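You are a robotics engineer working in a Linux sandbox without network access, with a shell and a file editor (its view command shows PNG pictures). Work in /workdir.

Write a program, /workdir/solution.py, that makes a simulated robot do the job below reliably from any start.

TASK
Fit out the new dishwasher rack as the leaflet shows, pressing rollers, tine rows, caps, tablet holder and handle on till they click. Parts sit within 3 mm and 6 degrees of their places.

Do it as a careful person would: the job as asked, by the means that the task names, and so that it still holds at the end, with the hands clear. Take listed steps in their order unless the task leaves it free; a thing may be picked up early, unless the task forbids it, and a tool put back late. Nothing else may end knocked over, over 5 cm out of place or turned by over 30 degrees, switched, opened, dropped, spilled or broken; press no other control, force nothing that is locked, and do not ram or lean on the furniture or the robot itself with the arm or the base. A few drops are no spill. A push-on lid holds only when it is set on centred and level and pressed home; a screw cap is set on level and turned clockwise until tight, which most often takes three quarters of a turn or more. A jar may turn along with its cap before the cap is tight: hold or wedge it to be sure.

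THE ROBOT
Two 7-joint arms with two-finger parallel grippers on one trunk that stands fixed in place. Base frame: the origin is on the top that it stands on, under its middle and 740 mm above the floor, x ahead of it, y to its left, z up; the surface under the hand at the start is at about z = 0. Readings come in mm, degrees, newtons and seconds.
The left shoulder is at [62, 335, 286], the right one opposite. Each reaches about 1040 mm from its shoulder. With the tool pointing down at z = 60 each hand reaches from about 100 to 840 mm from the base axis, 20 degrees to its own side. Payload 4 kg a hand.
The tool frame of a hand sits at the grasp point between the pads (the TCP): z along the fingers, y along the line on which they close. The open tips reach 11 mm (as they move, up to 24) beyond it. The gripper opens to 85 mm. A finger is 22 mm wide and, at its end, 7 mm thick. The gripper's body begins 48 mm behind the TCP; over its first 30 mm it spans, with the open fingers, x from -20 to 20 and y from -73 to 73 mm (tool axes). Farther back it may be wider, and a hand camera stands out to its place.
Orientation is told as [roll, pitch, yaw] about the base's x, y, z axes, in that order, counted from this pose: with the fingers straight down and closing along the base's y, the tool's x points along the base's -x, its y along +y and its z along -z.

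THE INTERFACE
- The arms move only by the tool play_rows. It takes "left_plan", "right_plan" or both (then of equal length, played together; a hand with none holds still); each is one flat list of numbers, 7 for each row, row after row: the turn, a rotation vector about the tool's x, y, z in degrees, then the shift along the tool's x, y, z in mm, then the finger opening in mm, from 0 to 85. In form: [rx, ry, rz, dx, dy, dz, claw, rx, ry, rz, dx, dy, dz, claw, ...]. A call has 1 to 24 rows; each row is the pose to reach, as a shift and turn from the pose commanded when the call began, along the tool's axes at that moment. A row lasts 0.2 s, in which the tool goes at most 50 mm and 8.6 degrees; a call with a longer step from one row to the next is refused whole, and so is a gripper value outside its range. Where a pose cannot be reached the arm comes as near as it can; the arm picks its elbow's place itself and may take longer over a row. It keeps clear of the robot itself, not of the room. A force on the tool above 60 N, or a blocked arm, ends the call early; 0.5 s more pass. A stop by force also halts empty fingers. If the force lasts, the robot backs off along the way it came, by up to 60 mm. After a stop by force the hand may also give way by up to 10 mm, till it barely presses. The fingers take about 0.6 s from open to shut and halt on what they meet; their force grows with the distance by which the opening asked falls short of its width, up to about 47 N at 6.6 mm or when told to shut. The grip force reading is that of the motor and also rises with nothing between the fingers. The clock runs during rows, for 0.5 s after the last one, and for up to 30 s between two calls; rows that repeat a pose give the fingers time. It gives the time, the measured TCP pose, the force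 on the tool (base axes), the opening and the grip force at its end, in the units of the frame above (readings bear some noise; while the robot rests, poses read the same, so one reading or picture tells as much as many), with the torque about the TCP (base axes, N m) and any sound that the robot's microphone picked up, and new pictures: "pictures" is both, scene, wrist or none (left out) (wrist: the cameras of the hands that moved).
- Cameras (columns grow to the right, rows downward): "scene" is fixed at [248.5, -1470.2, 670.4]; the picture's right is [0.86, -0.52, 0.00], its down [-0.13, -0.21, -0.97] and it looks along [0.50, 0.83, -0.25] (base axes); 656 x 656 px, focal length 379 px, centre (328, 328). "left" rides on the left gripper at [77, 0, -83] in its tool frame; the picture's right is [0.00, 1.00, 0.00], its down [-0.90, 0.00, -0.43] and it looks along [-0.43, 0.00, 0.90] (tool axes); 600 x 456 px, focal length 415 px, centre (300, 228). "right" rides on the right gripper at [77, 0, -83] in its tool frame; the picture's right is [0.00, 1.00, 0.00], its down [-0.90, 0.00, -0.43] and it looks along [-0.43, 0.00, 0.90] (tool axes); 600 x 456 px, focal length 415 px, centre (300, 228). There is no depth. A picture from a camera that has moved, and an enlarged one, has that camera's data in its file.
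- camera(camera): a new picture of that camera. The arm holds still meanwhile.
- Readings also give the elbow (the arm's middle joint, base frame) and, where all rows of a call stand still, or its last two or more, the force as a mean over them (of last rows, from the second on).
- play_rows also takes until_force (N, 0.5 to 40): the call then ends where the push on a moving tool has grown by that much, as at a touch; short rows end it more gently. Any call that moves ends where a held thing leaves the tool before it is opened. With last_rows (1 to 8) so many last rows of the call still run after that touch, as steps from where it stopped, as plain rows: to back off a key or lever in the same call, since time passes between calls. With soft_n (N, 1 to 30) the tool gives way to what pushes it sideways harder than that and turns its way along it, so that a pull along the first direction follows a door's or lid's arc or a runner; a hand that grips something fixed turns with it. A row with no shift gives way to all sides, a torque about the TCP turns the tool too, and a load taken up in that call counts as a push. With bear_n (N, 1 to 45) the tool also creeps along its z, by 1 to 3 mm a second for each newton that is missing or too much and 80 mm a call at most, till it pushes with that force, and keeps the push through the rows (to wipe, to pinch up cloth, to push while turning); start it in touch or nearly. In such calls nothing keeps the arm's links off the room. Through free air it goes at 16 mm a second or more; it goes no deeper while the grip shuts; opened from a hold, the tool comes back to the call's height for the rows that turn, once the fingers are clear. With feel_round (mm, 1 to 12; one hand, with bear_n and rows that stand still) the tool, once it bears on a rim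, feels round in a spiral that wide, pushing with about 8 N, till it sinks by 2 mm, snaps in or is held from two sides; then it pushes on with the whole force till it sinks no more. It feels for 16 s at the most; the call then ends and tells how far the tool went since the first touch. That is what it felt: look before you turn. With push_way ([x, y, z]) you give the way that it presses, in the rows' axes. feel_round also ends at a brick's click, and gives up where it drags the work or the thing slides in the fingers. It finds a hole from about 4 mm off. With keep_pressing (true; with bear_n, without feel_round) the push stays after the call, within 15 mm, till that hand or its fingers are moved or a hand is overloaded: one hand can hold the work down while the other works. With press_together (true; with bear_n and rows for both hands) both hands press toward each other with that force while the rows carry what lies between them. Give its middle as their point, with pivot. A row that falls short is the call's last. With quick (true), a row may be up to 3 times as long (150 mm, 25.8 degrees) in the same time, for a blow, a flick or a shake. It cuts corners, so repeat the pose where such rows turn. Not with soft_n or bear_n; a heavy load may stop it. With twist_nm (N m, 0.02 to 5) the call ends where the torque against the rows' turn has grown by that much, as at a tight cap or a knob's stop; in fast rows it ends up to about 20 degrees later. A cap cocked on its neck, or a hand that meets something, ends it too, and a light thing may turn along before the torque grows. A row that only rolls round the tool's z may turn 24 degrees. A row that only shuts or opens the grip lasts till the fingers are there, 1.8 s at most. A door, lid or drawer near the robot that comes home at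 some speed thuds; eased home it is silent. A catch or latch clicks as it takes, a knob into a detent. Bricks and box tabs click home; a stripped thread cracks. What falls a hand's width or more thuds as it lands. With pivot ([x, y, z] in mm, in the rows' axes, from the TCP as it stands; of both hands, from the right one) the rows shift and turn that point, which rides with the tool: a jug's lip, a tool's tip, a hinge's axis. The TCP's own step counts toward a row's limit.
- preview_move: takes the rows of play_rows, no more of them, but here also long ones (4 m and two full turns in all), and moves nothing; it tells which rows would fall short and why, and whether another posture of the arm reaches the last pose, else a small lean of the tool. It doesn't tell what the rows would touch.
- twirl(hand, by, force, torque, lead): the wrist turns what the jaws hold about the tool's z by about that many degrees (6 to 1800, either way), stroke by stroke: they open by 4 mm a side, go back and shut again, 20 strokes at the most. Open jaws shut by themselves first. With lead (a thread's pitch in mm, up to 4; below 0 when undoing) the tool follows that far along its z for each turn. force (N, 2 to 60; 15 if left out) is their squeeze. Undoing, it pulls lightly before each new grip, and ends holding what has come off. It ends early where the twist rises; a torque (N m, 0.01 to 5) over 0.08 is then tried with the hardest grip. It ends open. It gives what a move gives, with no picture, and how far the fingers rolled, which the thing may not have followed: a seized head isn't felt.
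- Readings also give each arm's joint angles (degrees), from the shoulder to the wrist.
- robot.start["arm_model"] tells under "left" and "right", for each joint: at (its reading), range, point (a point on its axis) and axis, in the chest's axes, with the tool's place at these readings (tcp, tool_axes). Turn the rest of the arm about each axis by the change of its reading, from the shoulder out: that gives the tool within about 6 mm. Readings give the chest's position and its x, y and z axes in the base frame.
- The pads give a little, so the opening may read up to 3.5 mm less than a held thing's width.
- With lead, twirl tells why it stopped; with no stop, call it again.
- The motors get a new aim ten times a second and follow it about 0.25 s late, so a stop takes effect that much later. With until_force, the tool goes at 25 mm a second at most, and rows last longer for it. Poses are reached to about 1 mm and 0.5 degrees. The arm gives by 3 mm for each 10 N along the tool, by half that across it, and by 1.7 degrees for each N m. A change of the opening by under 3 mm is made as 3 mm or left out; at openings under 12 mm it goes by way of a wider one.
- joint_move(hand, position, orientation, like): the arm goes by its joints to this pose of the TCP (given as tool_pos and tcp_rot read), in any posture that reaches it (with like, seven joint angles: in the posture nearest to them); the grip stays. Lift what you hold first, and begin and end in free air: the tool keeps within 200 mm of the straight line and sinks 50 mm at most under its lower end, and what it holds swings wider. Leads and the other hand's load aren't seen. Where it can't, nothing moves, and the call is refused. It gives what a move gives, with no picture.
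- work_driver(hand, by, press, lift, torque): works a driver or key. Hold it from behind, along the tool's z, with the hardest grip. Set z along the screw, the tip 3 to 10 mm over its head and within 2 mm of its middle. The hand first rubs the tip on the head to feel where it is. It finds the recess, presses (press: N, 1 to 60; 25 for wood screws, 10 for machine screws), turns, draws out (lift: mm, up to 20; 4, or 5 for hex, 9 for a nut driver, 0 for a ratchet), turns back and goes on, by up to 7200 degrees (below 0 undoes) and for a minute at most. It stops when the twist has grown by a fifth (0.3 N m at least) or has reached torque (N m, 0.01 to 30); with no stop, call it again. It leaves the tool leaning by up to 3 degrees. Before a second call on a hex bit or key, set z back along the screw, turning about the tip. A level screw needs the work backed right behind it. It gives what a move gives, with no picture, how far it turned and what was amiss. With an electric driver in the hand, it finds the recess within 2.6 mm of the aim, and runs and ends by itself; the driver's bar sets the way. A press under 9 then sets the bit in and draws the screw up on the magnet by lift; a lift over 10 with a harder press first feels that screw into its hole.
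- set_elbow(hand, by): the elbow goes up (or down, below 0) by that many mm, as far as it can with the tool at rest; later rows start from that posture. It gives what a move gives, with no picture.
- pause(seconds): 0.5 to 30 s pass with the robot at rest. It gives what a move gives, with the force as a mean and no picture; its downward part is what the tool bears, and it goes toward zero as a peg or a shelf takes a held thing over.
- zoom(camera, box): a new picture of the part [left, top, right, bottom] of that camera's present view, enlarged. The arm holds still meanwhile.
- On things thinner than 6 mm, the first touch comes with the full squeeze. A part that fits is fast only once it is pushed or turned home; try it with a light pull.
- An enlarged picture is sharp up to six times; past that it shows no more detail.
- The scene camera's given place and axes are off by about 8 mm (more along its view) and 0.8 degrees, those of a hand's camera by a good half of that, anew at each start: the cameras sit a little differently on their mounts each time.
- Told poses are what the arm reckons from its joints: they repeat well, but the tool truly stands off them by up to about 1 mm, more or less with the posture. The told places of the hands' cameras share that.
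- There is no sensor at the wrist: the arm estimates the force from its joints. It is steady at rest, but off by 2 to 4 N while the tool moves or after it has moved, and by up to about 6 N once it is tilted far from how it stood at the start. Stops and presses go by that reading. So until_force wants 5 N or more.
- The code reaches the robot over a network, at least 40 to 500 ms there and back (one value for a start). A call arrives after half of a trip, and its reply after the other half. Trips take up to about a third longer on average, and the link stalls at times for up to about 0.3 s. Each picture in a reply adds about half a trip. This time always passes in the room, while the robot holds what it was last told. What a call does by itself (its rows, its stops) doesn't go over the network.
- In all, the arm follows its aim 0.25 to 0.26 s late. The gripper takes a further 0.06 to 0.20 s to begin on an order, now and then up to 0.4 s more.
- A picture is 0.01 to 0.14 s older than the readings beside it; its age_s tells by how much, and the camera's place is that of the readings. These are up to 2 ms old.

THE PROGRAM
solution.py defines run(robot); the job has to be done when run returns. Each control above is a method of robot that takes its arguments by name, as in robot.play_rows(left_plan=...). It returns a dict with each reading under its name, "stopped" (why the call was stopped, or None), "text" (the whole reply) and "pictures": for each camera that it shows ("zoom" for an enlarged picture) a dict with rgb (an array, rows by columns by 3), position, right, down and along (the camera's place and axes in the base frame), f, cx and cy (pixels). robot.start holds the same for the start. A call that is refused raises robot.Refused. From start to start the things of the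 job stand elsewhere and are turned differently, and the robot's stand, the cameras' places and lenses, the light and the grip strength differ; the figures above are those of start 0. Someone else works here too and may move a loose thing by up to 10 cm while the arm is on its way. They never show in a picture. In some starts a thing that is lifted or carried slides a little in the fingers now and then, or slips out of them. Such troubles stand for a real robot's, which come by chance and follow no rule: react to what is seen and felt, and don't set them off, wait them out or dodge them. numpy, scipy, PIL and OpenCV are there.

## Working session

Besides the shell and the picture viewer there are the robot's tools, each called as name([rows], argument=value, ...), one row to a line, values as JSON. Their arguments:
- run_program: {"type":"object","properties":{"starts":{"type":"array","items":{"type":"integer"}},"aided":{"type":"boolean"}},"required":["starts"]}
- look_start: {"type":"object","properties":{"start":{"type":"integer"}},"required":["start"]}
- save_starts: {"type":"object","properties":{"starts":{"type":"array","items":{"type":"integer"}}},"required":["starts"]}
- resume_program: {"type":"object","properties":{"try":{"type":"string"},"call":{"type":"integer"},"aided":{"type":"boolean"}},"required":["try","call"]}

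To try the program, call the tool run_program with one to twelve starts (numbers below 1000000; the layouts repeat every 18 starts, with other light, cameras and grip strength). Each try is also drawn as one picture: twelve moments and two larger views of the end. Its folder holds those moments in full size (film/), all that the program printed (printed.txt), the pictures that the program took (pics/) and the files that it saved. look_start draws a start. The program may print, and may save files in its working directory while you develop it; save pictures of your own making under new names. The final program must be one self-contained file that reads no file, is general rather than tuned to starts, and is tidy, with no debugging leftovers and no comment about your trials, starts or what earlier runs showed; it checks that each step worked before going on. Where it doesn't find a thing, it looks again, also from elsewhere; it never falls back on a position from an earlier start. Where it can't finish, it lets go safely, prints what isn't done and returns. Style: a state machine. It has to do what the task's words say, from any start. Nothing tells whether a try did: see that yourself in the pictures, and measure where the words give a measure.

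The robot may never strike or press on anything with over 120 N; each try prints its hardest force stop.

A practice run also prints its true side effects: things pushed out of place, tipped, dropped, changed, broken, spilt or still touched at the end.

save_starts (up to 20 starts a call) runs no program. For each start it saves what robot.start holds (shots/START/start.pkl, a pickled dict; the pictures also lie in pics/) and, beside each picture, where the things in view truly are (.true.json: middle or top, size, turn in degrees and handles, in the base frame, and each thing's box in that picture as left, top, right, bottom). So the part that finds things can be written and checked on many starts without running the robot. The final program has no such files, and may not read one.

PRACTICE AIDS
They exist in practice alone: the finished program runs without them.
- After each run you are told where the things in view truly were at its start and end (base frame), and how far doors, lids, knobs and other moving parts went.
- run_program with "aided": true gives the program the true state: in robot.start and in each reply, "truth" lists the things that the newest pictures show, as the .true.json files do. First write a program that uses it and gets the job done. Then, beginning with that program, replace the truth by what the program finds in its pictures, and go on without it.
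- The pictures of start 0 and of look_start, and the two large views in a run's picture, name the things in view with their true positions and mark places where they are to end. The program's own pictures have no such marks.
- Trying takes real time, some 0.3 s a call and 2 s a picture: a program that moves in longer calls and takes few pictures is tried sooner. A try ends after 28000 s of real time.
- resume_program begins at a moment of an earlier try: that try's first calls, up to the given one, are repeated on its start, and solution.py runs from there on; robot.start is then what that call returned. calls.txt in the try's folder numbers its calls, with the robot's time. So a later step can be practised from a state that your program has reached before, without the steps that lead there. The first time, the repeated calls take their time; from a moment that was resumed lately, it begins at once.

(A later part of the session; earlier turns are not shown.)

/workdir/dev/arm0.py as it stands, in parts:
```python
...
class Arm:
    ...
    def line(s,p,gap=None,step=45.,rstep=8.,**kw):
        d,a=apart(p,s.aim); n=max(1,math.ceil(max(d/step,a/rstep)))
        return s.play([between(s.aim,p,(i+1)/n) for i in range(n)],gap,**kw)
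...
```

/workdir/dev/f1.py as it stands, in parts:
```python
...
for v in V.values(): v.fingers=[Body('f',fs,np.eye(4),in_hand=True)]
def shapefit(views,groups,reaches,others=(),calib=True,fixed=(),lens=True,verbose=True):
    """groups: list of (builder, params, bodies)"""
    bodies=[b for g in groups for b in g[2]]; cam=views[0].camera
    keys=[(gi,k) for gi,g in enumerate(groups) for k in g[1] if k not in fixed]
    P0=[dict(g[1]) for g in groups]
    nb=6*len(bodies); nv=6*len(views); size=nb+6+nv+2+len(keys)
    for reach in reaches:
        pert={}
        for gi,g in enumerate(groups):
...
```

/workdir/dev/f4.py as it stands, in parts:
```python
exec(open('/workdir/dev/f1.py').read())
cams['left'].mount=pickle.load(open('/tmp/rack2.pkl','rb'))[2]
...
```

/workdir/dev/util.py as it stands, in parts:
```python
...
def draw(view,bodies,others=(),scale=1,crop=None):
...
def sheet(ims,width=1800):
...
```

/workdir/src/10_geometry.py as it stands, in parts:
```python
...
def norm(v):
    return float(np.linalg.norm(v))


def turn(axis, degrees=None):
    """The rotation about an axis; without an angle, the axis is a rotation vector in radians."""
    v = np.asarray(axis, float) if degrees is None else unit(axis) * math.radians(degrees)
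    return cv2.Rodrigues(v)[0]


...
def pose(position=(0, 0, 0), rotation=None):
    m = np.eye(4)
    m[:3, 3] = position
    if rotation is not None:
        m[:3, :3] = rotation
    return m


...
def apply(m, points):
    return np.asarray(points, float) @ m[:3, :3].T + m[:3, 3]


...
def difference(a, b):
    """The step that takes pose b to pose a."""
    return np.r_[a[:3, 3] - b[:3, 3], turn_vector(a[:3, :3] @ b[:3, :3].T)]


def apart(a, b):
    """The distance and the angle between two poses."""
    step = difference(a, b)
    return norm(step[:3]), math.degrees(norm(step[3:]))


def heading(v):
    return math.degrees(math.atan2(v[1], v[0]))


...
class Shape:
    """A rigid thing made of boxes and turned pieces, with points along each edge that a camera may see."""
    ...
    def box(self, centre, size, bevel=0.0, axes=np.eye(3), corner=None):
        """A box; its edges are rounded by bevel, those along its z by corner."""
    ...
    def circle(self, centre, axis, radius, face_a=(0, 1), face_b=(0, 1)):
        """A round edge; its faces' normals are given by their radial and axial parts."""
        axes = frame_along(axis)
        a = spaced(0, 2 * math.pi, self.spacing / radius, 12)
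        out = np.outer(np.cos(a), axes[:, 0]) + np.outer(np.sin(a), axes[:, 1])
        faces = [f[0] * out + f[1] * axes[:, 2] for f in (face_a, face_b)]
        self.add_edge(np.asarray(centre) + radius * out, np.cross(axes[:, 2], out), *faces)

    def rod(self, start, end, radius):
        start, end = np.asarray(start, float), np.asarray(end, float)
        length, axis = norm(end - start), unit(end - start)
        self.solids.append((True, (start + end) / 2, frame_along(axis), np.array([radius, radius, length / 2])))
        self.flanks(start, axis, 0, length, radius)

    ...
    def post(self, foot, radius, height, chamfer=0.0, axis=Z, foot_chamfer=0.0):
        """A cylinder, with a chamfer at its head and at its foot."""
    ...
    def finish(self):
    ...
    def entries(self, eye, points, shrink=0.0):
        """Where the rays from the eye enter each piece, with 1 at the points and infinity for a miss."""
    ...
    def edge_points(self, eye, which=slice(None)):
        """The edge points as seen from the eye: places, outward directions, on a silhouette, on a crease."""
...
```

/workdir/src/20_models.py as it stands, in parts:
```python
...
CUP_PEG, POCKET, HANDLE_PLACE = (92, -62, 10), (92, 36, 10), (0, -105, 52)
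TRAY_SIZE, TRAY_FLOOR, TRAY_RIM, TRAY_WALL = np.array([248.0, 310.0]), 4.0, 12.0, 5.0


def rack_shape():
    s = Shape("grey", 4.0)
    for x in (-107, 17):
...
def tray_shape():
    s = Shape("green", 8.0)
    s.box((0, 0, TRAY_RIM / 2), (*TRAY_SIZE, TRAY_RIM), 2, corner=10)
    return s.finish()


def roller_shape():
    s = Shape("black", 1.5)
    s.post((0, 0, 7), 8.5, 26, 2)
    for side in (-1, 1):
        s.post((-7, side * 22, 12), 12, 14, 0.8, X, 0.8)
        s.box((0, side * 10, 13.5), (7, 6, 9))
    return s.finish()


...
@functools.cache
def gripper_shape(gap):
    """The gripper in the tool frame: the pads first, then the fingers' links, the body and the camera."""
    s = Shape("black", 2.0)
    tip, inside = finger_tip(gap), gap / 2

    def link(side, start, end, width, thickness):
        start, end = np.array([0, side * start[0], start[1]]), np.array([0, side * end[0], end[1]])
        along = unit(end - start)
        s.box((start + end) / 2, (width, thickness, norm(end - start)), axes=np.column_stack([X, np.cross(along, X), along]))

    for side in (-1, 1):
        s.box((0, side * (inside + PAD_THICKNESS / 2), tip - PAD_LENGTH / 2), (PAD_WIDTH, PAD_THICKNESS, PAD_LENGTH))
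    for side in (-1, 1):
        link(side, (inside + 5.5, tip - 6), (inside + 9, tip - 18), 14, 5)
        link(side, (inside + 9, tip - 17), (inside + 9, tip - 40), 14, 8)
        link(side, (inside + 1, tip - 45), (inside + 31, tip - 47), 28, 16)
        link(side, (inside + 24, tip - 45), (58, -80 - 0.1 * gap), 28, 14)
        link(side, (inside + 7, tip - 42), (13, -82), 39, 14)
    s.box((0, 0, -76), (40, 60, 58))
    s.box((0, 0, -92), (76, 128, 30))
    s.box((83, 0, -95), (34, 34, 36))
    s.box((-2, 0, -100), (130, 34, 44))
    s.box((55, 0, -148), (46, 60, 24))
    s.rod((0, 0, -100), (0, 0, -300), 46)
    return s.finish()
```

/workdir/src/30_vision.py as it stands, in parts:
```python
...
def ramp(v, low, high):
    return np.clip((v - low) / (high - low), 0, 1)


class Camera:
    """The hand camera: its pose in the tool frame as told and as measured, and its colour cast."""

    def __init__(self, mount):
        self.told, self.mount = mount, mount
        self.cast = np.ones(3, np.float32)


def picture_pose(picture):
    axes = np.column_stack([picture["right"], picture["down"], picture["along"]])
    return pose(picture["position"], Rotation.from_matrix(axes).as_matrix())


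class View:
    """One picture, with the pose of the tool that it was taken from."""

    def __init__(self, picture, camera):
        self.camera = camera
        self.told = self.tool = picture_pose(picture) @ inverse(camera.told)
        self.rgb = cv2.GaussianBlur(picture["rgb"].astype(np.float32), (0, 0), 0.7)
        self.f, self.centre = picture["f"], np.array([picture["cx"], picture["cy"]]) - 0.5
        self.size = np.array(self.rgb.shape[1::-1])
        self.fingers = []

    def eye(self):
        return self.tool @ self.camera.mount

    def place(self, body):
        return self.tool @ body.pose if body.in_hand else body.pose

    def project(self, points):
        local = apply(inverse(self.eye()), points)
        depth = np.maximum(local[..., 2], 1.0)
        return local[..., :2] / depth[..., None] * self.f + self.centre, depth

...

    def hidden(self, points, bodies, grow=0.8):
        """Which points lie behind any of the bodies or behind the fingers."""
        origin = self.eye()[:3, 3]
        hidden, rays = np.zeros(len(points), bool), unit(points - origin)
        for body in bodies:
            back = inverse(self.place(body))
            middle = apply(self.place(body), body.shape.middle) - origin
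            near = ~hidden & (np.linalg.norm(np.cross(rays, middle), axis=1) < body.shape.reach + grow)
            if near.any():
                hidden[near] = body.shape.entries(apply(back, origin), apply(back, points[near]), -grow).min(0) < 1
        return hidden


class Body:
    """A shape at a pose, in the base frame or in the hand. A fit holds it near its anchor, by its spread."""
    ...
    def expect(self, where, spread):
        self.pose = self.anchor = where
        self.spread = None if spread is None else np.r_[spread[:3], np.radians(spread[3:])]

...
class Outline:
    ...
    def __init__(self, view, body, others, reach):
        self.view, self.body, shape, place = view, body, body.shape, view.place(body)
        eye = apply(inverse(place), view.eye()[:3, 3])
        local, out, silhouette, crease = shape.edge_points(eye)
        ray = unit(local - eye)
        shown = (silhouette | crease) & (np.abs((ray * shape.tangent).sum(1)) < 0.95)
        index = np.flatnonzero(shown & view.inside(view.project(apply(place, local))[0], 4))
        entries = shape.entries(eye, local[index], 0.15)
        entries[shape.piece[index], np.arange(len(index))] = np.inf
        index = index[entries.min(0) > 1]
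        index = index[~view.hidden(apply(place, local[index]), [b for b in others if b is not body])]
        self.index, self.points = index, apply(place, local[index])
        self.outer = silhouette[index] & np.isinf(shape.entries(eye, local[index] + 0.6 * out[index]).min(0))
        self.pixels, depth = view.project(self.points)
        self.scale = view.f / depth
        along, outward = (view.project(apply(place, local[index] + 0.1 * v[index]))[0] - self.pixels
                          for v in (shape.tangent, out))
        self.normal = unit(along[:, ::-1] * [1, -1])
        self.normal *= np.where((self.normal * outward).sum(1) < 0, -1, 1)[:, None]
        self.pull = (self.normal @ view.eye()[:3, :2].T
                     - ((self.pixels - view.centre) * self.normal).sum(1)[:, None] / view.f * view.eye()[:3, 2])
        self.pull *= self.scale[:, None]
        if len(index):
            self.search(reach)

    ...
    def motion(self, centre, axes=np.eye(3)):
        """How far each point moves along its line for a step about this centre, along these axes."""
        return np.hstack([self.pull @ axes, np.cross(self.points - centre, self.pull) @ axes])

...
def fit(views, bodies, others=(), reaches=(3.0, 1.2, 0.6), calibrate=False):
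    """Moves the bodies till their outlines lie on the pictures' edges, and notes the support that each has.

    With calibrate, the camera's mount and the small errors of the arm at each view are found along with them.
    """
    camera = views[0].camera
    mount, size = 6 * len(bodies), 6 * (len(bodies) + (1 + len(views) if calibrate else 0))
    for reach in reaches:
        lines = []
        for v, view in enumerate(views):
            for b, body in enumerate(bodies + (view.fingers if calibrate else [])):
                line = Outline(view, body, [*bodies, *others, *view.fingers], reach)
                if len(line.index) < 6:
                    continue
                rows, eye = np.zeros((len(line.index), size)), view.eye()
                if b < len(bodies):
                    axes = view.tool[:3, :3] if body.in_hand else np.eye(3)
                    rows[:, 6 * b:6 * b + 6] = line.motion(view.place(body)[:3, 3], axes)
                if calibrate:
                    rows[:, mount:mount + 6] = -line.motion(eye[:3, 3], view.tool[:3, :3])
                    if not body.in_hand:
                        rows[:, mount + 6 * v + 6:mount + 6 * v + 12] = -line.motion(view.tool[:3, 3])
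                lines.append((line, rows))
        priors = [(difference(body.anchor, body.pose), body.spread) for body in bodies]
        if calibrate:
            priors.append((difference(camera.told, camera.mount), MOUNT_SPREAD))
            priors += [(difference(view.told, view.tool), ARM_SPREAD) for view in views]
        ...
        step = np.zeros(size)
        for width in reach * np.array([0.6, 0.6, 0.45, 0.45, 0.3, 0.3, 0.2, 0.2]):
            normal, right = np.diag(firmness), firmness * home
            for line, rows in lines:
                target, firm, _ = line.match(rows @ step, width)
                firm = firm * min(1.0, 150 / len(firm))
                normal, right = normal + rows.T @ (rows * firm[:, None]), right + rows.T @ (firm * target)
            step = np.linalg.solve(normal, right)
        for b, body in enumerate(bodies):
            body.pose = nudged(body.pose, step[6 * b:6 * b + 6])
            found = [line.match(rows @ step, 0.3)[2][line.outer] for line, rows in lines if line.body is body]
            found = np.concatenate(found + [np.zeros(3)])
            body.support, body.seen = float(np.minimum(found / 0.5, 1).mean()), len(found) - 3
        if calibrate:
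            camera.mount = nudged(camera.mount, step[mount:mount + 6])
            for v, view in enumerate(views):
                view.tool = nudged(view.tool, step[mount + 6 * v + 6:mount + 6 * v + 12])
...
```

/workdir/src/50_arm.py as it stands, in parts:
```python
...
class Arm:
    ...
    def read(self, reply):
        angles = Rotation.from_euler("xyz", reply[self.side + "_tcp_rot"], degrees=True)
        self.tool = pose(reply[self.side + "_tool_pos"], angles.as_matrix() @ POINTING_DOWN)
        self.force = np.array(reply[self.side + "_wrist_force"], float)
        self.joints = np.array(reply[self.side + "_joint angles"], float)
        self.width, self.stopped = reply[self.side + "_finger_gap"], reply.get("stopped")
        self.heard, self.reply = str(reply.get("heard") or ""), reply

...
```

View /tmp/s.png

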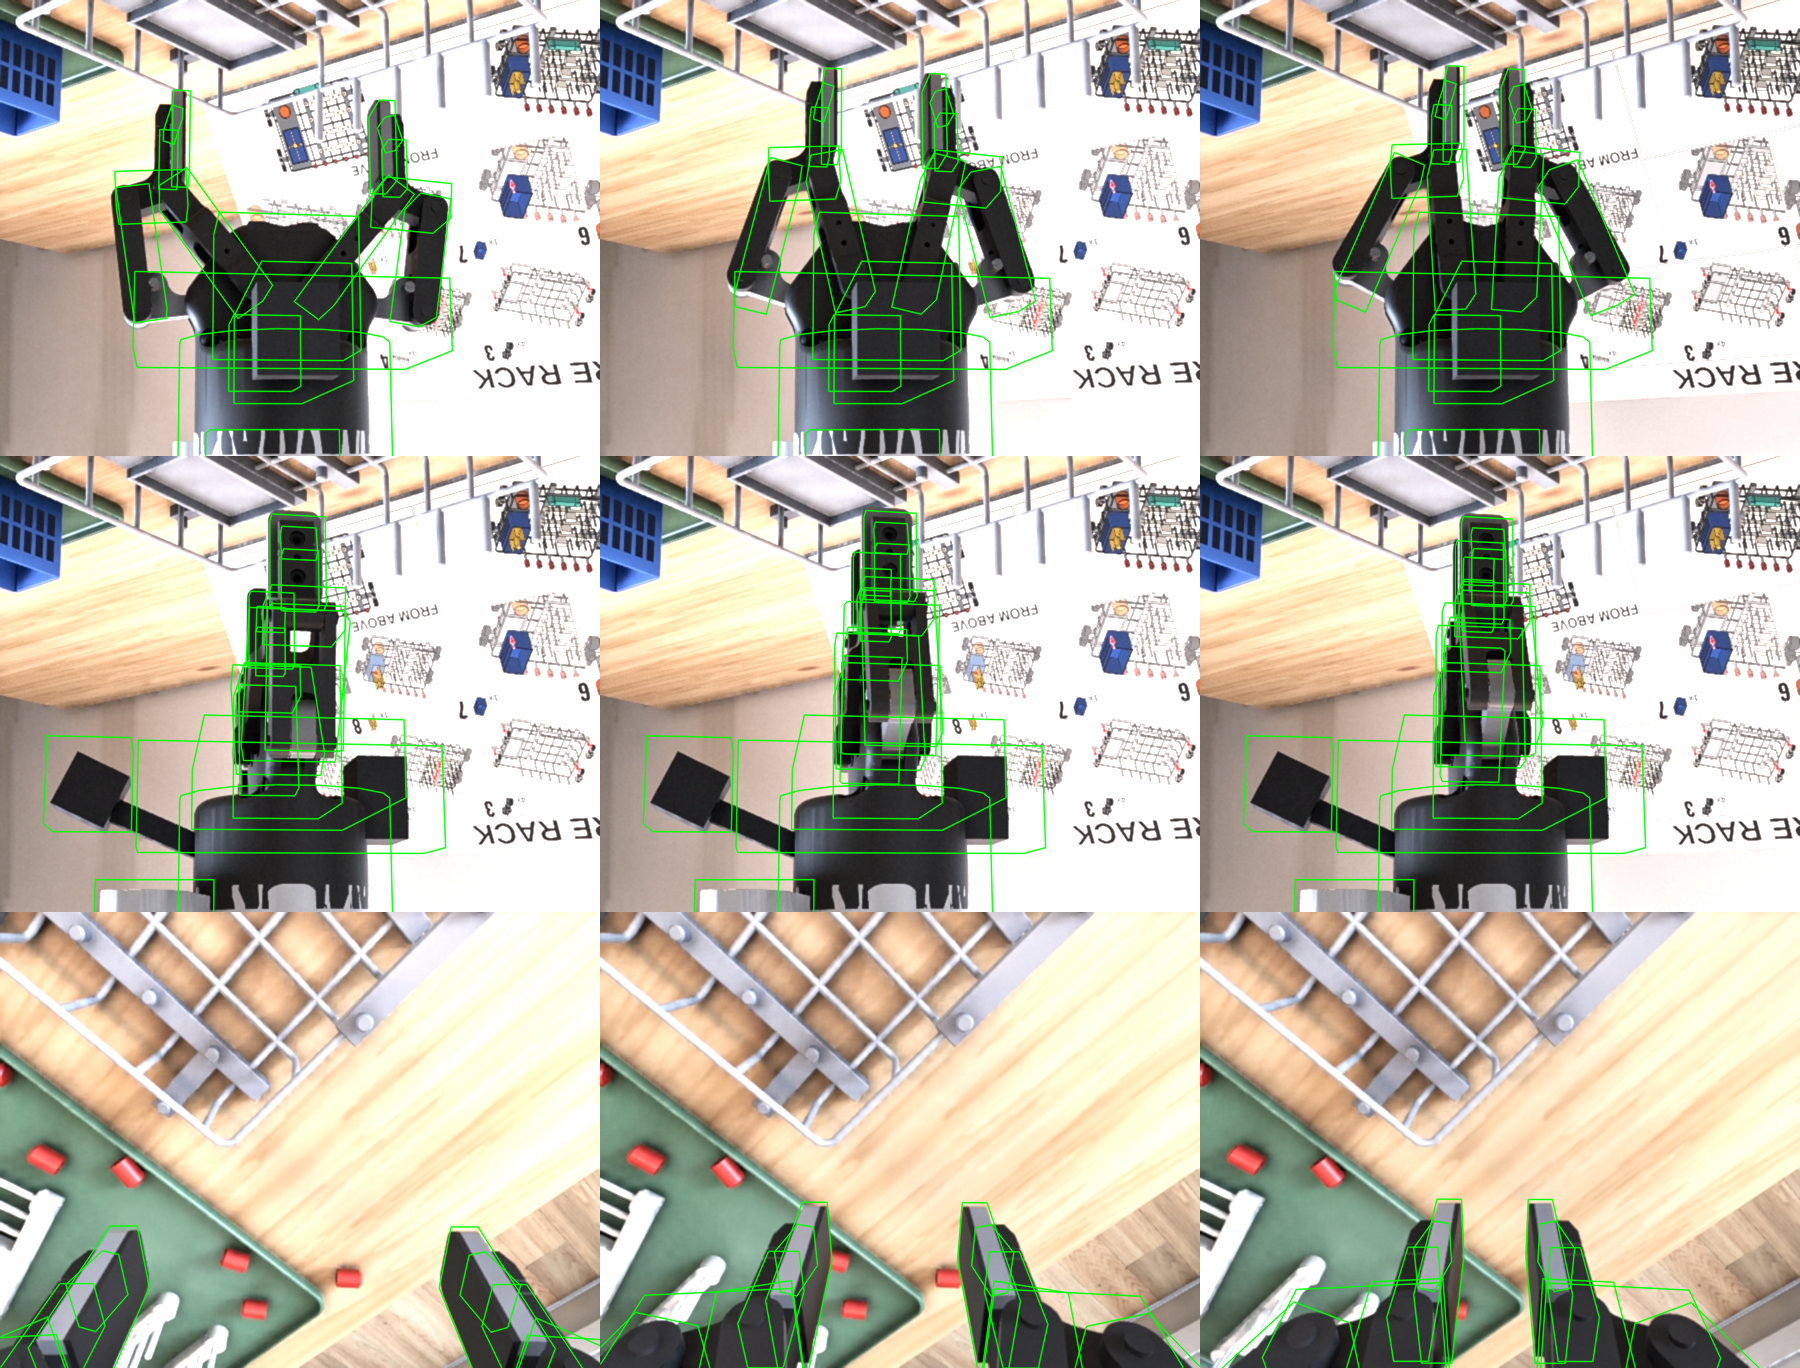

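```bash
cd /workdir && python3 - <<'EOF'
s=open('/workdir/src/20_models.py').read()
s=s.replace('''        link(side, (inside + 5.5, tip - 6), (inside + 9, tip - 18), 14, 5)
        link(side, (inside + 9, tip - 17), (inside + 9, tip - 40), 14, 8)
        link(side, (inside + 1, tip - 45), (inside + 31, tip - 47), 28, 16)
        link(side, (inside + 24, tip - 45), (58, -80 - 0.1 * gap), 28, 14)
        link(side, (inside + 7, tip - 42), (13, -82), 39, 14)
''','''        link(side, (inside + 5.5, tip - 7.5), (inside + 11, tip - 13.5), 14, 5)
        link(side, (inside + 9.5, tip - 12), (inside + 9.5, tip - 40), 15, 7)
        link(side, (inside + 3, tip - 46), (inside + 31, tip - 47), 28, 15)
        link(side, (inside + 24, tip - 45), (59, -78 - 0.15 * gap), 28, 14)
        link(side, (inside + 8, tip - 41), (13, -82), 38, 12)
''')
s=s.replace('''def roller_shape():''','''def leaflet_shape():
    """The board, which leans back from its foot along the x axis, toward y."""
    s = Shape("white", 12.0)
    axes = turn(X, -LEAFLET_LEAN)
    s.box(axes @ (0, 1.5, LEAFLET_SIZE[1] / 2), (LEAFLET_SIZE[0], 3, LEAFLET_SIZE[1]), axes=axes)
    return s.finish()


def robot_feet_shape():
    s = Shape("white", 12.0)
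    s.post((60, 330, 0), 50, 340)
    s.post((60, -330, 0), 50, 340)
    s.post((0, 0, 0), 70, 170)
    return s.finish()


def roller_shape():''')
s=s.replace('''np.array([248.0, 310.0]), 4.0, 12.0, 5.0
''','''np.array([248.0, 310.0]), 4.0, 12.0, 5.0
LEAFLET_SIZE, LEAFLET_LEAN = (410.0, 294.0), 25.0
BENCH_AXES = turn(Z, 45)
BENCH_LOW, BENCH_HIGH = np.array([0.0, -350.0]), np.array([1300.0, 330.0])
''')
open('/workdir/src/20_models.py','w').write(s)

s=open('/workdir/src/30_vision.py').read()
s=s.replace('''class Camera:''','''# For each colour: the ranges of log(red / green), log(green / blue) and brightness, each with soft ends.
ANY = (-999, -998, 998, 999)
COLOURS = {
    "grey": ((-0.14, -0.07, 0.06, 0.11), (-0.25, -0.15, 0.03, 0.10), (30, 60, 998, 999)),
    "white": ((-0.13, -0.06, 0.06, 0.10), (-0.12, -0.05, 0.07, 0.13), (70, 125, 998, 999)),
    "black": ((-0.22, -0.12, 0.08, 0.16), (-0.30, -0.18, 0.06, 0.13), (-2, -1, 85, 125)),
    "red": ((0.30, 0.55, 9, 10), (-0.3, -0.15, 0.20, 0.32), ANY),
    "orange": ((0.22, 0.36, 0.95, 1.1), (0.18, 0.30, 9, 10), ANY),
    "yellow": ((-0.15, -0.03, 0.24, 0.34), (0.32, 0.48, 9, 10), ANY),
    "teal": ((-9, -8, -0.40, -0.27), (-0.2, -0.08, 0.12, 0.2), ANY),
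    "blue": (ANY, (-9, -8, -0.28, -0.14), ANY),
    "green": ((-0.42, -0.32, -0.06, 0.0), (0.02, 0.08, 0.3, 0.4), ANY),
    "wood": ((0.02, 0.06, 0.32, 0.40), (0.06, 0.10, 0.42, 0.50), (60, 90, 998, 999)),
}
WOOD = np.array([172.0, 147.0, 118.0])


def likeness(rgb, colour):
    """From 0 to 1, how well each pixel suits a colour."""
    red, green, blue = np.moveaxis(np.log(np.maximum(rgb, 0) + 8), -1, 0)
    suits = 1.0
    for value, (a, b, c, d) in zip((red - green, green - blue, rgb.mean(-1)), COLOURS[colour]):
        suits = suits * np.minimum(ramp(value, a, b), ramp(value, d, c))
    return suits


def on_bench(points):
    local = (points @ BENCH_AXES)[..., :2]
    return ((local > BENCH_LOW) & (local < BENCH_HIGH)).all(-1)


def silhouette(hulls, size):
    """A picture, from 0 to 1, of convex pieces that are given by their pixels."""
    canvas = np.zeros((size[1], size[0]), np.uint8)
    for hull in np.round(np.clip(hulls, -2e4, 2e4) * 16).astype(np.int32):
        cv2.fillConvexPoly(canvas, cv2.convexHull(hull), 1, cv2.LINE_8, 4)
    return canvas.astype(np.float32)


def match_outline(evidence, stencil, blur):
    """At each place, how well the evidence fills the stencil and ends at its border: 1 is best."""
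    kernel = stencil - cv2.GaussianBlur(stencil, (0, 0), blur)
    return cv2.matchTemplate(evidence, kernel / (kernel * stencil).sum(), cv2.TM_CCORR)


class Camera:''')
s=s.replace('''        self.cast = np.ones(3, np.float32)
''','''        self.cast = np.ones(3, np.float32)

    def balance(self, views):
        """Takes the colour cast from the bench's wood."""
        pixels = np.vstack([view.rgb[::4, ::4].reshape(-1, 3) for view in views])
        cast = np.median(pixels[likeness(pixels, "wood") > 0.5], 0) / WOOD
        self.cast = (cast / cast.mean()).astype(np.float32)
''')
s=s.replace('''    def __init__(self, picture, camera):
        self.camera = camera''','''    def __init__(self, picture, camera, gap):
        self.camera = camera''')
s=s.replace('''        self.fingers = []
''','''        self.fingers = [Body("fingers", gripper_shape(round(gap), True), np.eye(4), in_hand=True)]
''')
s=s.replace('''    def hidden(self, points''','''    def suits(self, colour):
        return likeness(self.rgb / self.camera.cast, colour).astype(np.float32)

    def covered(self, bodies, grow=0.0):
        """The pixels that the bodies take up, and those within so many pixels of them."""
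        hulls = [self.project(apply(self.place(body), body.shape.corners)) for body in bodies]
        mask = silhouette([h for pixels, depth in hulls for h in pixels[depth.max(1) > 1]] or np.zeros((0, 1, 2)), self.size)
        return cv2.dilate(mask, cv2.getStructuringElement(cv2.MORPH_ELLIPSE, (2 * round(grow) + 1,) * 2)) > 0

    def hidden(self, points''')
s=s.replace("for b, body in enumerate(bodies + (view.fingers if calibrate else [])):","for b, body in enumerate(bodies):")
s=s.replace('''                if b < len(bodies):
                    axes = view.tool[:3, :3] if body.in_hand else np.eye(3)
                    rows[:, 6 * b:6 * b + 6] = line.motion(view.place(body)[:3, 3], axes)
''','''                axes = view.tool[:3, :3] if body.in_hand else np.eye(3)
                rows[:, 6 * b:6 * b + 6] = line.motion(view.place(body)[:3, 3], axes)
''')
s=s.replace('''self.outer = silhouette[index] & np.isinf(shape.entries(eye, local[index] + 0.6 * out[index]).min(0))''','''beside = local[index] + (0.6 + 0.45 * shape.radius[index] * (shape.side[index] == 0))[:, None] * out[index]
        self.outer = rim[index] & np.isinf(shape.entries(eye, beside).min(0))''')
s=s.replace("local, out, silhouette, crease = shape.edge_points(eye)","local, out, rim, crease = shape.edge_points(eye)").replace("shown = (silhouette | crease)","shown = (rim | crease)")
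open('/workdir/src/30_vision.py','w').write(s)

s=open('/workdir/src/20_models.py').read()
s=s.replace('''def gripper_shape(gap):
    """The gripper in the tool frame: the pads first, then the fingers' links, the body and the camera."""
    s = Shape("black", 2.0)''','''def gripper_shape(gap, fingers_only=False):
    """The gripper in the tool frame: the pads first, then the fingers' links, the body and the camera."""
    s = Shape("black", 6.0)''')
s=s.replace('''    s.box((0, 0, -76), (40, 60, 58))
    s.box((0, 0, -92), (76, 128, 30))
    s.box((83, 0, -95), (34, 34, 36))
    s.box((-2, 0, -100), (130, 34, 44))
    s.box((55, 0, -148), (46, 60, 24))
    s.rod((0, 0, -100), (0, 0, -300), 46)
''','''    if not fingers_only:
        s.box((0, 0, -76), (42, 60, 58))
        s.box((0, 0, -87), (42, 130, 36))
        s.box((83, 0, -95), (34, 34, 36))
        s.box((-2, 0, -100), (130, 34, 44))
        s.box((55, 0, -148), (46, 60, 24))
        s.rod((0, 0, -98), (0, 0, -300), 46)
''')
open('/workdir/src/20_models.py','w').write(s)
EOF
cat > src/35_finding.py <<'EOF'


# ---------------------------------------------------------------- finding the large things

MAP_CELL = 2.5
STANDING = np.array([20, 20, 0.4, 0.15, 0.15, 8])


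def bench_map(views, colour, height):
    """How well each spot of the bench, as the views show it at this height, suits a colour."""
    ticks = [np.arange(low - 250, high + 250, MAP_CELL) for low, high in zip(BENCH_LOW, BENCH_HIGH)]
    spots = np.stack([*np.meshgrid(*ticks), np.full((len(ticks[1]), len(ticks[0])), height)], -1) @ BENCH_AXES.T
    total, count = 0.0, 0.3
    for view in views:
        pixels = view.project(spots)[0].astype(np.float32)
        clear = (~view.covered(view.fingers, 4)).astype(np.float32)
        total = total + cv2.remap(view.suits(colour) * clear, pixels, None, cv2.INTER_LINEAR)
        count = count + cv2.remap(clear, pixels, None, cv2.INTER_LINEAR)
    return (total / count).astype(np.float32), spots


def likely_places(views, colour, height, footprint, yaws, blur, most):
    """The poses on the bench at which a footprint, given as convex pieces, matches the views best."""
    evidence, spots = bench_map(views, colour, height)
    half = int((np.linalg.norm(footprint[..., :2], axis=-1).max() + 3 * blur) / MAP_CELL)
    evidence = cv2.copyMakeBorder(evidence, *[half] * 4, cv2.BORDER_CONSTANT)
    peaks = []
    for yaw in yaws:
        stencil = silhouette((footprint @ turn(Z, yaw).T)[..., :2] / MAP_CELL + half, (2 * half + 1,) * 2)
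        score = match_outline(evidence, stencil, blur / MAP_CELL) * on_bench(spots)
        for _ in range(2):
            _, best, _, (column, row) = cv2.minMaxLoc(score)
            peaks.append((best, pose(spots[row, column] * [1, 1, 0], BENCH_AXES @ turn(Z, yaw))))
            cv2.circle(score, (column, row), half, 0, -1)
    places = []
    for _, where in sorted(peaks, key=lambda peak: -peak[0]):
        if len(places) < most and all(apart(where, other) > (80, 0) or apart(where, other)[1] > 30 for other in places):
            places.append(where)
    return places


def fitted(name, shape, places, views, others=(), reaches=(10, 4, 1.5)):
    """A body at each of these places after a fit, the best supported first."""
    bodies = [Body(name, shape, where, STANDING) for where in places]
    for body in bodies:
        fit(views, [body], others, reaches)
    return sorted(bodies, key=lambda body: -body.support)


def find_rack(views, others=()):
    low = RACK.corners[RACK.corners[..., 2].max(1) < 21]
    places = likely_places(views, "grey", 8.0, low, range(0, 360, 4), 9.0, 4)
    return fitted("rack", RACK, places, views, others, (6, 3, 1.5))[0]


def find_trays(views):
    places = likely_places(views, "green", 10.0, TRAY.corners, range(-90, 90, 3), 15.0, 4)
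    trays = []
    for tray in fitted("tray", TRAY, places, views):
        if tray.support > 0.5 and all(apart(tray.pose, other.pose)[0] > 200 for other in trays):
            trays.append(tray)
    return trays


def find_leaflet(views):
    places = likely_places(views, "white", 15.0, LEAFLET.corners * [1.05, 1, 1], range(-30, 31, 3), 20.0, 2)
    return fitted("leaflet", LEAFLET, places, views, (), (30, 12, 4))[0]
EOF
cat >> src/20_models.py <<'EOF'


RACK, TRAY, LEAFLET, ROBOT_FEET = rack_shape(), tray_shape(), leaflet_shape(), robot_feet_shape()
EOF
cat > dev/lib.py <<'EOF'
import glob as _g
for f in sorted(_g.glob('/workdir/src/*.py'))+['/workdir/dev/util.py']: exec(compile(open(f).read(),f,'exec'))
def truths(P):
    T={}
    for p in P:
        for t in p['truth'] or []:
            if not any(n==t['name'] and norm(np.subtract(c,t['centre']))<6 for n,c in T): T[t['name'],tuple(t['centre'])]=t
    return list(T.values())
def load(s):
    m,P=pickle.load(open(f'/workdir/data/survey{s}.pkl','rb')); cam=Camera(m); V=[View(p,cam,85) for p in P]; cam.balance(V[:4]); return cam,V,truths(P)
DEG=np.array([1,1,1,57.3,57.3,57.3])
EOF
cat > dev/d1.py <<'EOF'
exec(open('/workdir/dev/lib.py').read())
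ims=[]
for s in map(int,sys.argv[1:]):
    cam,V,T=load(s); t0=time.time()
    rack=find_rack(V[:4]); t1=time.time(); s0=rack.support
    rack.expect(rack.pose,STANDING)
    fit(V,[rack],(),(3,1.5,.8,.6),True); t2=time.time()
    trays=find_trays(V[:4]); leaf=find_leaflet(V[:4]); t3=time.time()
    t=[t for t in T if 'frame' in t['name']][0]
    print(s,'rack %.2f %.2f'%(s0,rack.support),(apply(rack.pose,(0,-2,44))-t['centre']).round(1),round(heading(rack.pose[:,0])-t['yaw'],1),(difference(cam.mount,cam.told)*DEG).round(1),'trays',[round(b.support,2) for b in trays],'leaf %.2f'%leaf.support,(leaf.pose[:3,3]@BENCH_AXES).round(),round(heading(leaf.pose[:,0])),'t %.1f %.1f %.1f'%(t1-t0,t2-t1,t3-t2))
    pickle.dump((cam.mount,[v.tool for v in V],rack.pose,[b.pose for b in trays],leaf.pose),open(f'/workdir/data/big{s}.pkl','wb'))
    if len(ims)<6: ims+=[draw(V[i],[rack,leaf]+trays) for i in (1,2,5)]
cv2.imwrite('/tmp/s.png',sheet(ims))
EOF
python3 dev/d1.py $(seq 0 17)
```

```text
0 rack 0.79 0.68 [-3.7  0.3  0.6] -0.3 [-0.2 -1.5 -0.4 -0.   0.3 -0.3] trays [0.81, 0.67] leaf 0.79 [602. 112.  -0.] 44 t 2.1 0.5 1.5
1 rack 0.73 0.90 [-0.3  0.1 -1.8] 0.5 [-1.5  2.5 -1.  -0.3 -0.1  0.6] trays [0.85, 0.66] leaf 0.83 [594.  86.   0.] 35 t 2.0 0.5 1.6
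2 rack 0.83 0.75 [-0.5  1.4  1.2] 0.2 [-2.3  3.3 -1.3 -0.1  0.1 -0. ] trays [0.78, 0.77] leaf 0.77 [611.  89.  -0.] 46 t 2.1 0.6 1.6
3 rack 0.89 0.69 [ 4.8  0.9 -0.2] 0.1 [-0.1  0.5 -0.1  0.3 -0.1  0.1] trays [0.86, 0.71] leaf 0.81 [595. 137.   0.] 60 t 2.1 0.6 1.7
4 rack 0.84 0.86 [ 0.  -0.8  3.5] 0.1 [-3.8  0.8  0.5  0.1 -0.2 -0.1] trays [0.9, 0.83] leaf 0.83 [577. 137.   0.] 42 t 2.2 0.5 1.6
5 rack 0.63 0.88 [ 0.1  0.3 -3.5] 0.3 [ 2.2  2.  -6.  -0.1 -0.2 -0.4] trays [0.62, 0.58] leaf 0.76 [592. 125.   1.] 47 t 2.1 0.5 1.7
6 rack 0.85 0.88 [ 0.5 -1.5  3.5] 0.3 [-2.4  4.6  0.9  0.4 -0.  -0.1] trays [0.93, 0.74] leaf 0.81 [604. 110.   0.] 47 t 2.2 0.5 1.7
7 rack 0.70 0.86 [-0.8  1.7 -2.4] 0.0 [ 3.5 -0.4 -5.8 -0.7  0.2  0. ] trays [0.73, 0.69] leaf 0.78 [581. 110.   0.] 46 t 2.2 0.5 1.6
8 rack 0.46 0.67 [ 3.3 -0.9  2. ] -0.1 [-1.6 -1.   9.4  0.2  0.   0.1] trays [0.73, 0.7] leaf 0.76 [607. 117.   0.] 44 t 2.0 0.5 1.7
9 rack 0.87 0.87 [-1.   0.2  1.9] -0.2 [-1.2 -1.1 -0.5  0.   0.2 -0. ] trays [0.87, 0.79] leaf 0.83 [594. 143.   0.] 45 t 2.1 0.5 1.6
10 rack 0.80 0.74 [-1.1  2.6  3.6] -0.2 [ 0.8 -0.6 -0.8 -0.2 -0.5  0.1] trays [0.87, 0.86] leaf 0.79 [593.  83.  -0.] 47 t 2.0 0.5 1.6
11 rack 0.71 0.68 [ 5.7 -0.7  3.1] 0.5 [-0.8  2.4  2.3  0.3 -0.2  0.1] trays [0.8, 0.76] leaf 0.74 [605.  94.   0.] 46 t 2.0 0.5 1.6
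12 rack 0.85 0.68 [-1.3 -5.1  3. ] 0.1 [-3.4  0.   0.3  0.2  0.5  0.3] trays [0.77, 0.76] leaf 0.83 [581. 131.   0.] 44 t 2.1 0.5 1.6
13 rack 0.83 0.87 [-0.6 -0.   2.7] 0.4 [-0.4  2.7 -0.5  0.2  0.3  0.4] trays [0.86, 0.82] leaf 0.78 [595.  83.   0.] 57 t 2.1 0.5 1.6
14 rack 0.87 0.69 [0.5 3.6 1.7] -0.5 [-2.5 -1.7 -1.4 -0.3 -0.1  0.1] trays [0.92, 0.77] leaf 0.73 [606. 115.  -0.] 48 t 2.0 0.5 1.6
15 rack 0.76 0.87 [-0.8  1.  -1.1] 0.0 [ 1.3 -0.8 -2.5 -0.3 -0.1  0.2] trays [0.84, 0.6] leaf 0.82 [583. 132.  -0.] 43 t 2.2 0.5 1.7
16 rack 0.87 0.89 [0.4 0.1 2.6] 0.1 [-6.4  0.  -2.2 -0.2  0.4  0.1] trays [0.82, 0.75] leaf 0.79 [614. 119.   0.] 48 t 2.1 0.5 1.6
17 rack 0.82 0.86 [-0.8 -0.8  1.3] 0.0 [-1.4 -1.3 -0.1  0.2  0.1  0.4] trays [0.92, 0.73] leaf 0.79 [586.  98.  -0.] 52 t 2.1 0.5 1.6
```

View /tmp/s.png

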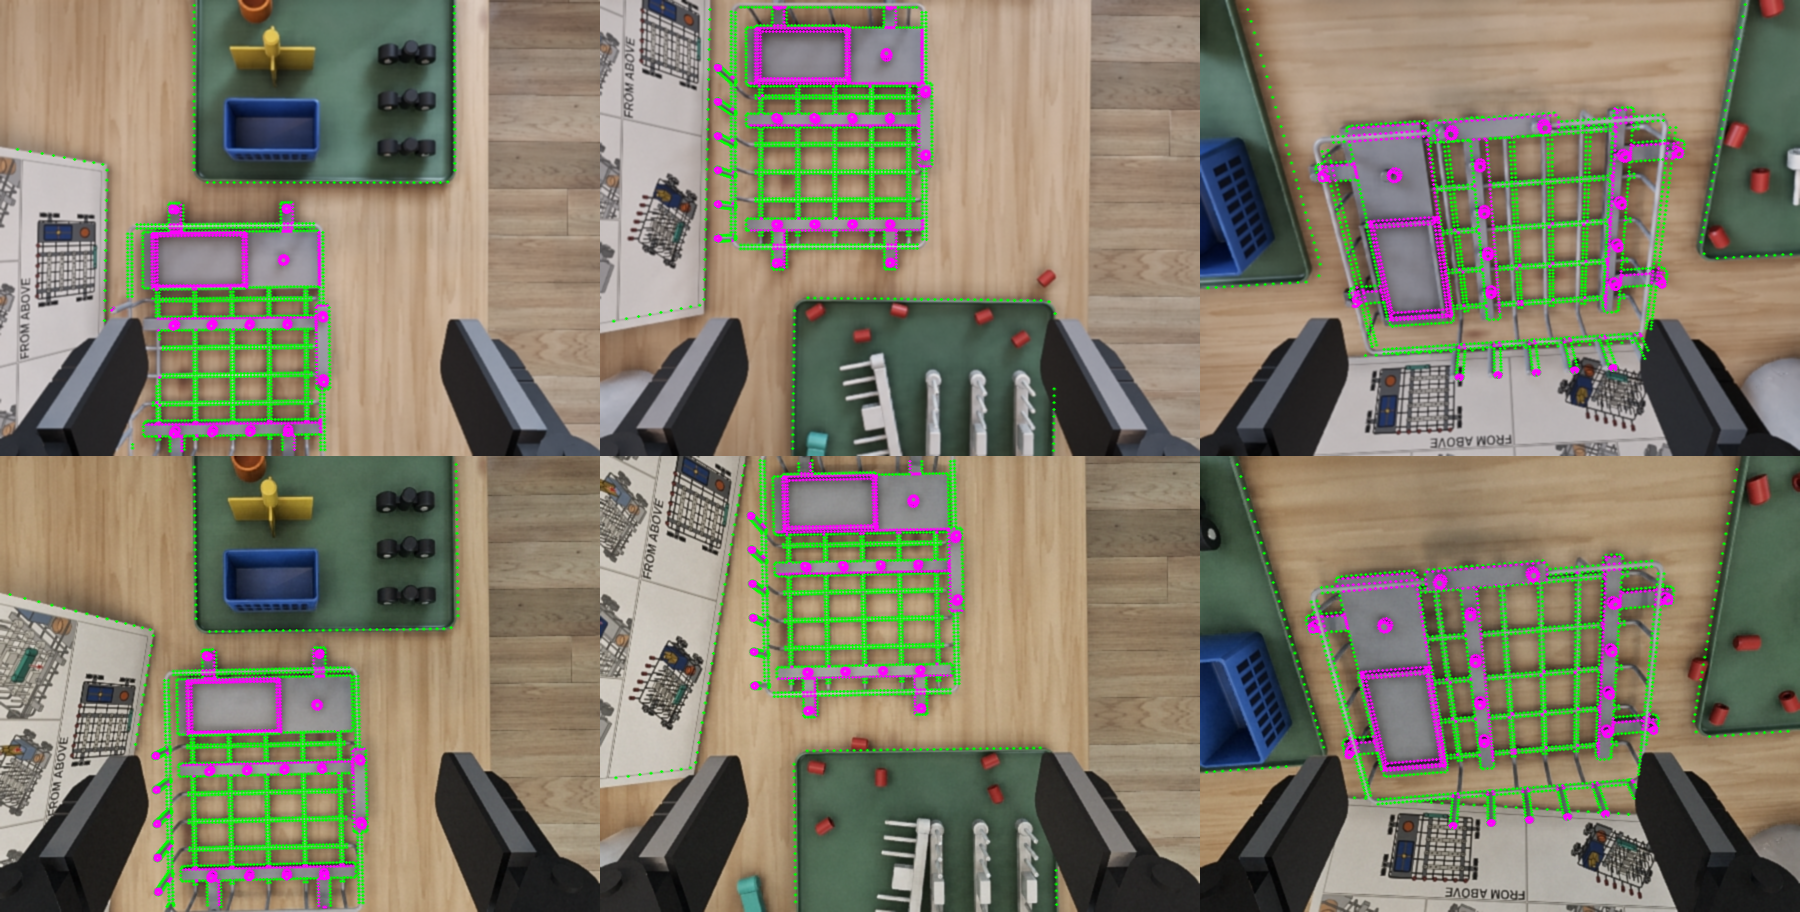

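```bash
cd /workdir && sed -i 's/fit(V,\[rack\],(),(3,1.5,.8,.6),True)/rack.expect(pose(rack.pose[:3,3]*[1,1,0],turn(Z,heading(rack.pose[:,0]))),STANDING); fit(V,[rack],(),(18,10,5,2.5,1.2,.6),True)/' dev/d1.py && sed -i "s/'t %.1f %.1f %.1f'%(t1-t0,t2-t1,t3-t2)/'arm %.2f'%max(apart(v.tool,v.told)[0] for v in V)/" dev/d1.py && python3 dev/d1.py $(seq 0 17)
```

```text
0 rack 0.79 0.86 [0.6 0.4 0.1] -0.3 [ 2.4  1.5  0.9 -0.   0.3 -0.3] trays [0.8, 0.66] leaf 0.77 [605. 109.  -0.] 45 arm 0.17
1 rack 0.73 0.90 [-0.2 -0.2 -0.1] 0.5 [-1.3  2.7 -2.8 -0.4 -0.1  0.6] trays [0.79, 0.76] leaf 0.82 [594.  87.   0.] 35 arm 0.43
2 rack 0.83 0.83 [-0.3  0.7  0. ] 0.2 [-3.6  3.  -0.6 -0.2  0.1 -0. ] trays [0.76, 0.74] leaf 0.77 [610.  88.  -0.] 46 arm 0.26
3 rack 0.89 0.88 [ 0.8  0.9 -0. ] 0.1 [-3.1 -2.8 -1.2  0.3 -0.1  0. ] trays [0.88, 0.81] leaf 0.84 [592. 140.   0.] 60 arm 0.28
4 rack 0.84 0.87 [-0.1 -0.3  0. ] 0.1 [-4.1  0.6  4.2  0.1 -0.3 -0.1] trays [0.79, 0.75] leaf 0.83 [577. 136.   0.] 42 arm 0.11
5 rack 0.63 0.89 [ 0.2 -0.3 -0.1] 0.2 [  1.6   2.6 -10.4  -0.1   0.1  -0.3] trays [0.71, 0.68] leaf 0.85 [590. 126.   0.] 47 arm 0.18
6 rack 0.85 0.88 [ 0.4 -0.4  0.1] 0.3 [-2.8  3.5  4.4  0.3 -0.1 -0.1] trays [0.95, 0.76] leaf 0.81 [604. 109.  -0.] 47 arm 0.24
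7 rack 0.70 0.87 [-0.6  1.   0. ] 0.0 [ 4.4  1.  -8.2 -0.6  0.1  0.1] trays [0.87, 0.68] leaf 0.77 [581. 111.  -0.] 46 arm 0.57
8 rack 0.46 0.87 [0.2 0.7 0.2] -0.0 [-2.2 -4.6 12.   0.3 -0.2  0.1] trays [0.92, 0.63] leaf 0.82 [595. 120.  -0.] 44 arm 0.27
9 rack 0.87 0.87 [-1.   0.8  0. ] -0.2 [-1.3 -1.7  1.4 -0.   0.2 -0. ] trays [0.87, 0.67] leaf 0.83 [595. 143.   0.] 45 arm 0.40
10 rack 0.80 0.90 [-1.   0.9  0.1] -0.2 [-1.5  1.4  2.4 -0.1 -0.5  0.2] trays [0.79, 0.79] leaf 0.81 [591.  81.  -0.] 47 arm 0.59
11 rack 0.71 0.88 [-0.2  0.4  0.3] 0.4 [-3.2 -2.3  6.1  0.4 -0.7  0.1] trays [0.83, 0.63] leaf 0.76 [600.  98.  -0.] 46 arm 1.39
12 rack 0.85 0.87 [ 0.6 -1.   0.1] 0.2 [ 0.8 -1.6  4.2  0.2  0.4  0.3] trays [0.73, 0.67] leaf 0.87 [575. 132.   0.] 44 arm 0.22
13 rack 0.83 0.87 [-0.6  0.5  0. ] 0.4 [-0.5  2.5  2.2  0.2  0.3  0.4] trays [0.74, 0.72] leaf 0.78 [595.  83.   0.] 57 arm 0.38
14 rack 0.87 0.88 [ 0.4 -1.6 -0.1] -0.5 [-6.3  1.6 -0.3 -0.3 -0.2  0.1] trays [0.91, 0.71] leaf 0.79 [602. 111.  -0.] 48 arm 0.34
15 rack 0.76 0.87 [-0.7  0.6  0. ] 0.0 [ 1.3 -0.5 -3.8 -0.3 -0.1  0.3] trays [0.89, 0.72] leaf 0.82 [583. 132.   0.] 43 arm 0.48
16 rack 0.87 0.89 [0.4 0.7 0. ] 0.1 [-6.5 -0.3  0.4 -0.2  0.3  0.1] trays [0.78, 0.73] leaf 0.79 [614. 118.  -0.] 48 arm 0.16
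17 rack 0.82 0.87 [-0.8 -0.5  0. ] 0.0 [-1.5 -1.4  1.2  0.2  0.1  0.5] trays [0.89, 0.6] leaf 0.78 [586.  97.  -0.] 52 arm 0.25
```

```bash
cd /workdir && python3 - <<'EOF'
s=open('dev/f1.py').read()
open('dev/shapefit.py','w').write(s[s.index('def shapefit'):])
EOF
cat >> dev/lib.py <<'EOF'
def loadbig(s):
    cam,V,T=load(s); m,tools,r,tr,lf=pickle.load(open(f'/workdir/data/big{s}.pkl','rb')); cam.mount=m
    for v,t in zip(V,tools): v.tool=t
    return cam,V,T,Body('rack',RACK,r,STANDING),[Body('tray',TRAY,p,STANDING) for p in tr],Body('leaflet',LEAFLET,lf,STANDING)
EOF
cat > dev/d2.py <<'EOF'
exec(open('/workdir/dev/lib.py').read()); exec(open('/workdir/dev/shapefit.py').read()); exec(open('/workdir/dev/shapes_p.py').read())
def leaf_p(p):
    s = Shape("white", 12.0); axes = turn(X, -p['lean'])
    s.box(axes @ (0, 1.5, 147), (p['w'], 3, 294), axes=axes); return s.finish()
for s in (5,8,11,1,6):
    cam,V,T,rack,trays,leaf=loadbig(s)
    for b in [rack,leaf]+trays: b.expect(pose(b.pose[:3,3]*[1,1,0],turn(Z,heading(b.pose[:,0]))),np.array([20,20,.05,.02,.02,8]))
    lines,step=shapefit(V,[(lambda p:RACK,{},[rack]),(tray_p,dict(h=12,w=248,l=310,b=2,c=10),trays),(leaf_p,dict(w=410,lean=25),[leaf])],(4,3,2,1.2,.8),verbose=False)
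    print('lens',step[6*4+6+6*7:][:2],(difference(cam.mount,cam.told)*DEG).round(1),[round(apart(v.tool,v.told)[0],1) for v in V])
EOF
python3 dev/d2.py | grep -v lambda; python3 -c "
import cv2
a=cv2.imread('runs/008_start0/v8.png')[250:560,200:620]; b=cv2.imread('runs/008_start0/v13.png')[350:660,400:820]; c=cv2.imread('runs/008_start0/v9.png')[0:310,250:670]
import numpy as np
cv2.imwrite('/tmp/s.png',cv2.resize(np.hstack([a,b,c]),None,fx=1.5,fy=1.5))"
```

```text
tray_p h=9.53? w=248.15 l=308.44? b=3.24? c=11.07?
leaf_p w=410.72? lean=26.41?
lens [-0.8  0.3] [  0.9   2.6 -10.9  -0.1   0.2  -0.3] [0.3, 0.4, 0.2, 0.2, 0.3, 0.5, 0.3]
tray_p h=9.66? w=247.72 l=307.49 b=2.41? c=10.76?
leaf_p w=410.47? lean=25.32?
lens [6.22 0.72] [-1.4 -4.5  9.1  0.2 -0.2  0.2] [0.5, 0.4, 0.5, 0.4, 0.5, 0.9, 0.2]
tray_p h=10.23? w=247.55 l=307.49 b=3.15? c=10.88?
leaf_p w=410.84? lean=26.59?
lens [3.64 0.77] [-3.3 -1.2  3.4  0.5 -0.5  0.2] [0.2, 0.5, 0.7, 0.3, 0.6, 0.9, 0.4]
tray_p h=9.88? w=248.15 l=308.48? b=2.93? c=10.50?
leaf_p w=410.05? lean=26.76?
lens [-3.61  0.22] [-2.2  3.1 -2.  -0.3 -0.   0.6] [0.2, 0.3, 0.2, 0.5, 0.2, 0.5, 0.4]
tray_p h=8.59 w=247.48 l=307.29 b=1.10? c=10.79?
leaf_p w=410.21? lean=26.66?
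lens [9.39 0.33] [-1.8  4.4  0.4  0.5  0.1 -0.1] [0.6, 0.1, 0.3, 0.4, 0.5, 0.5, 0.6]
```

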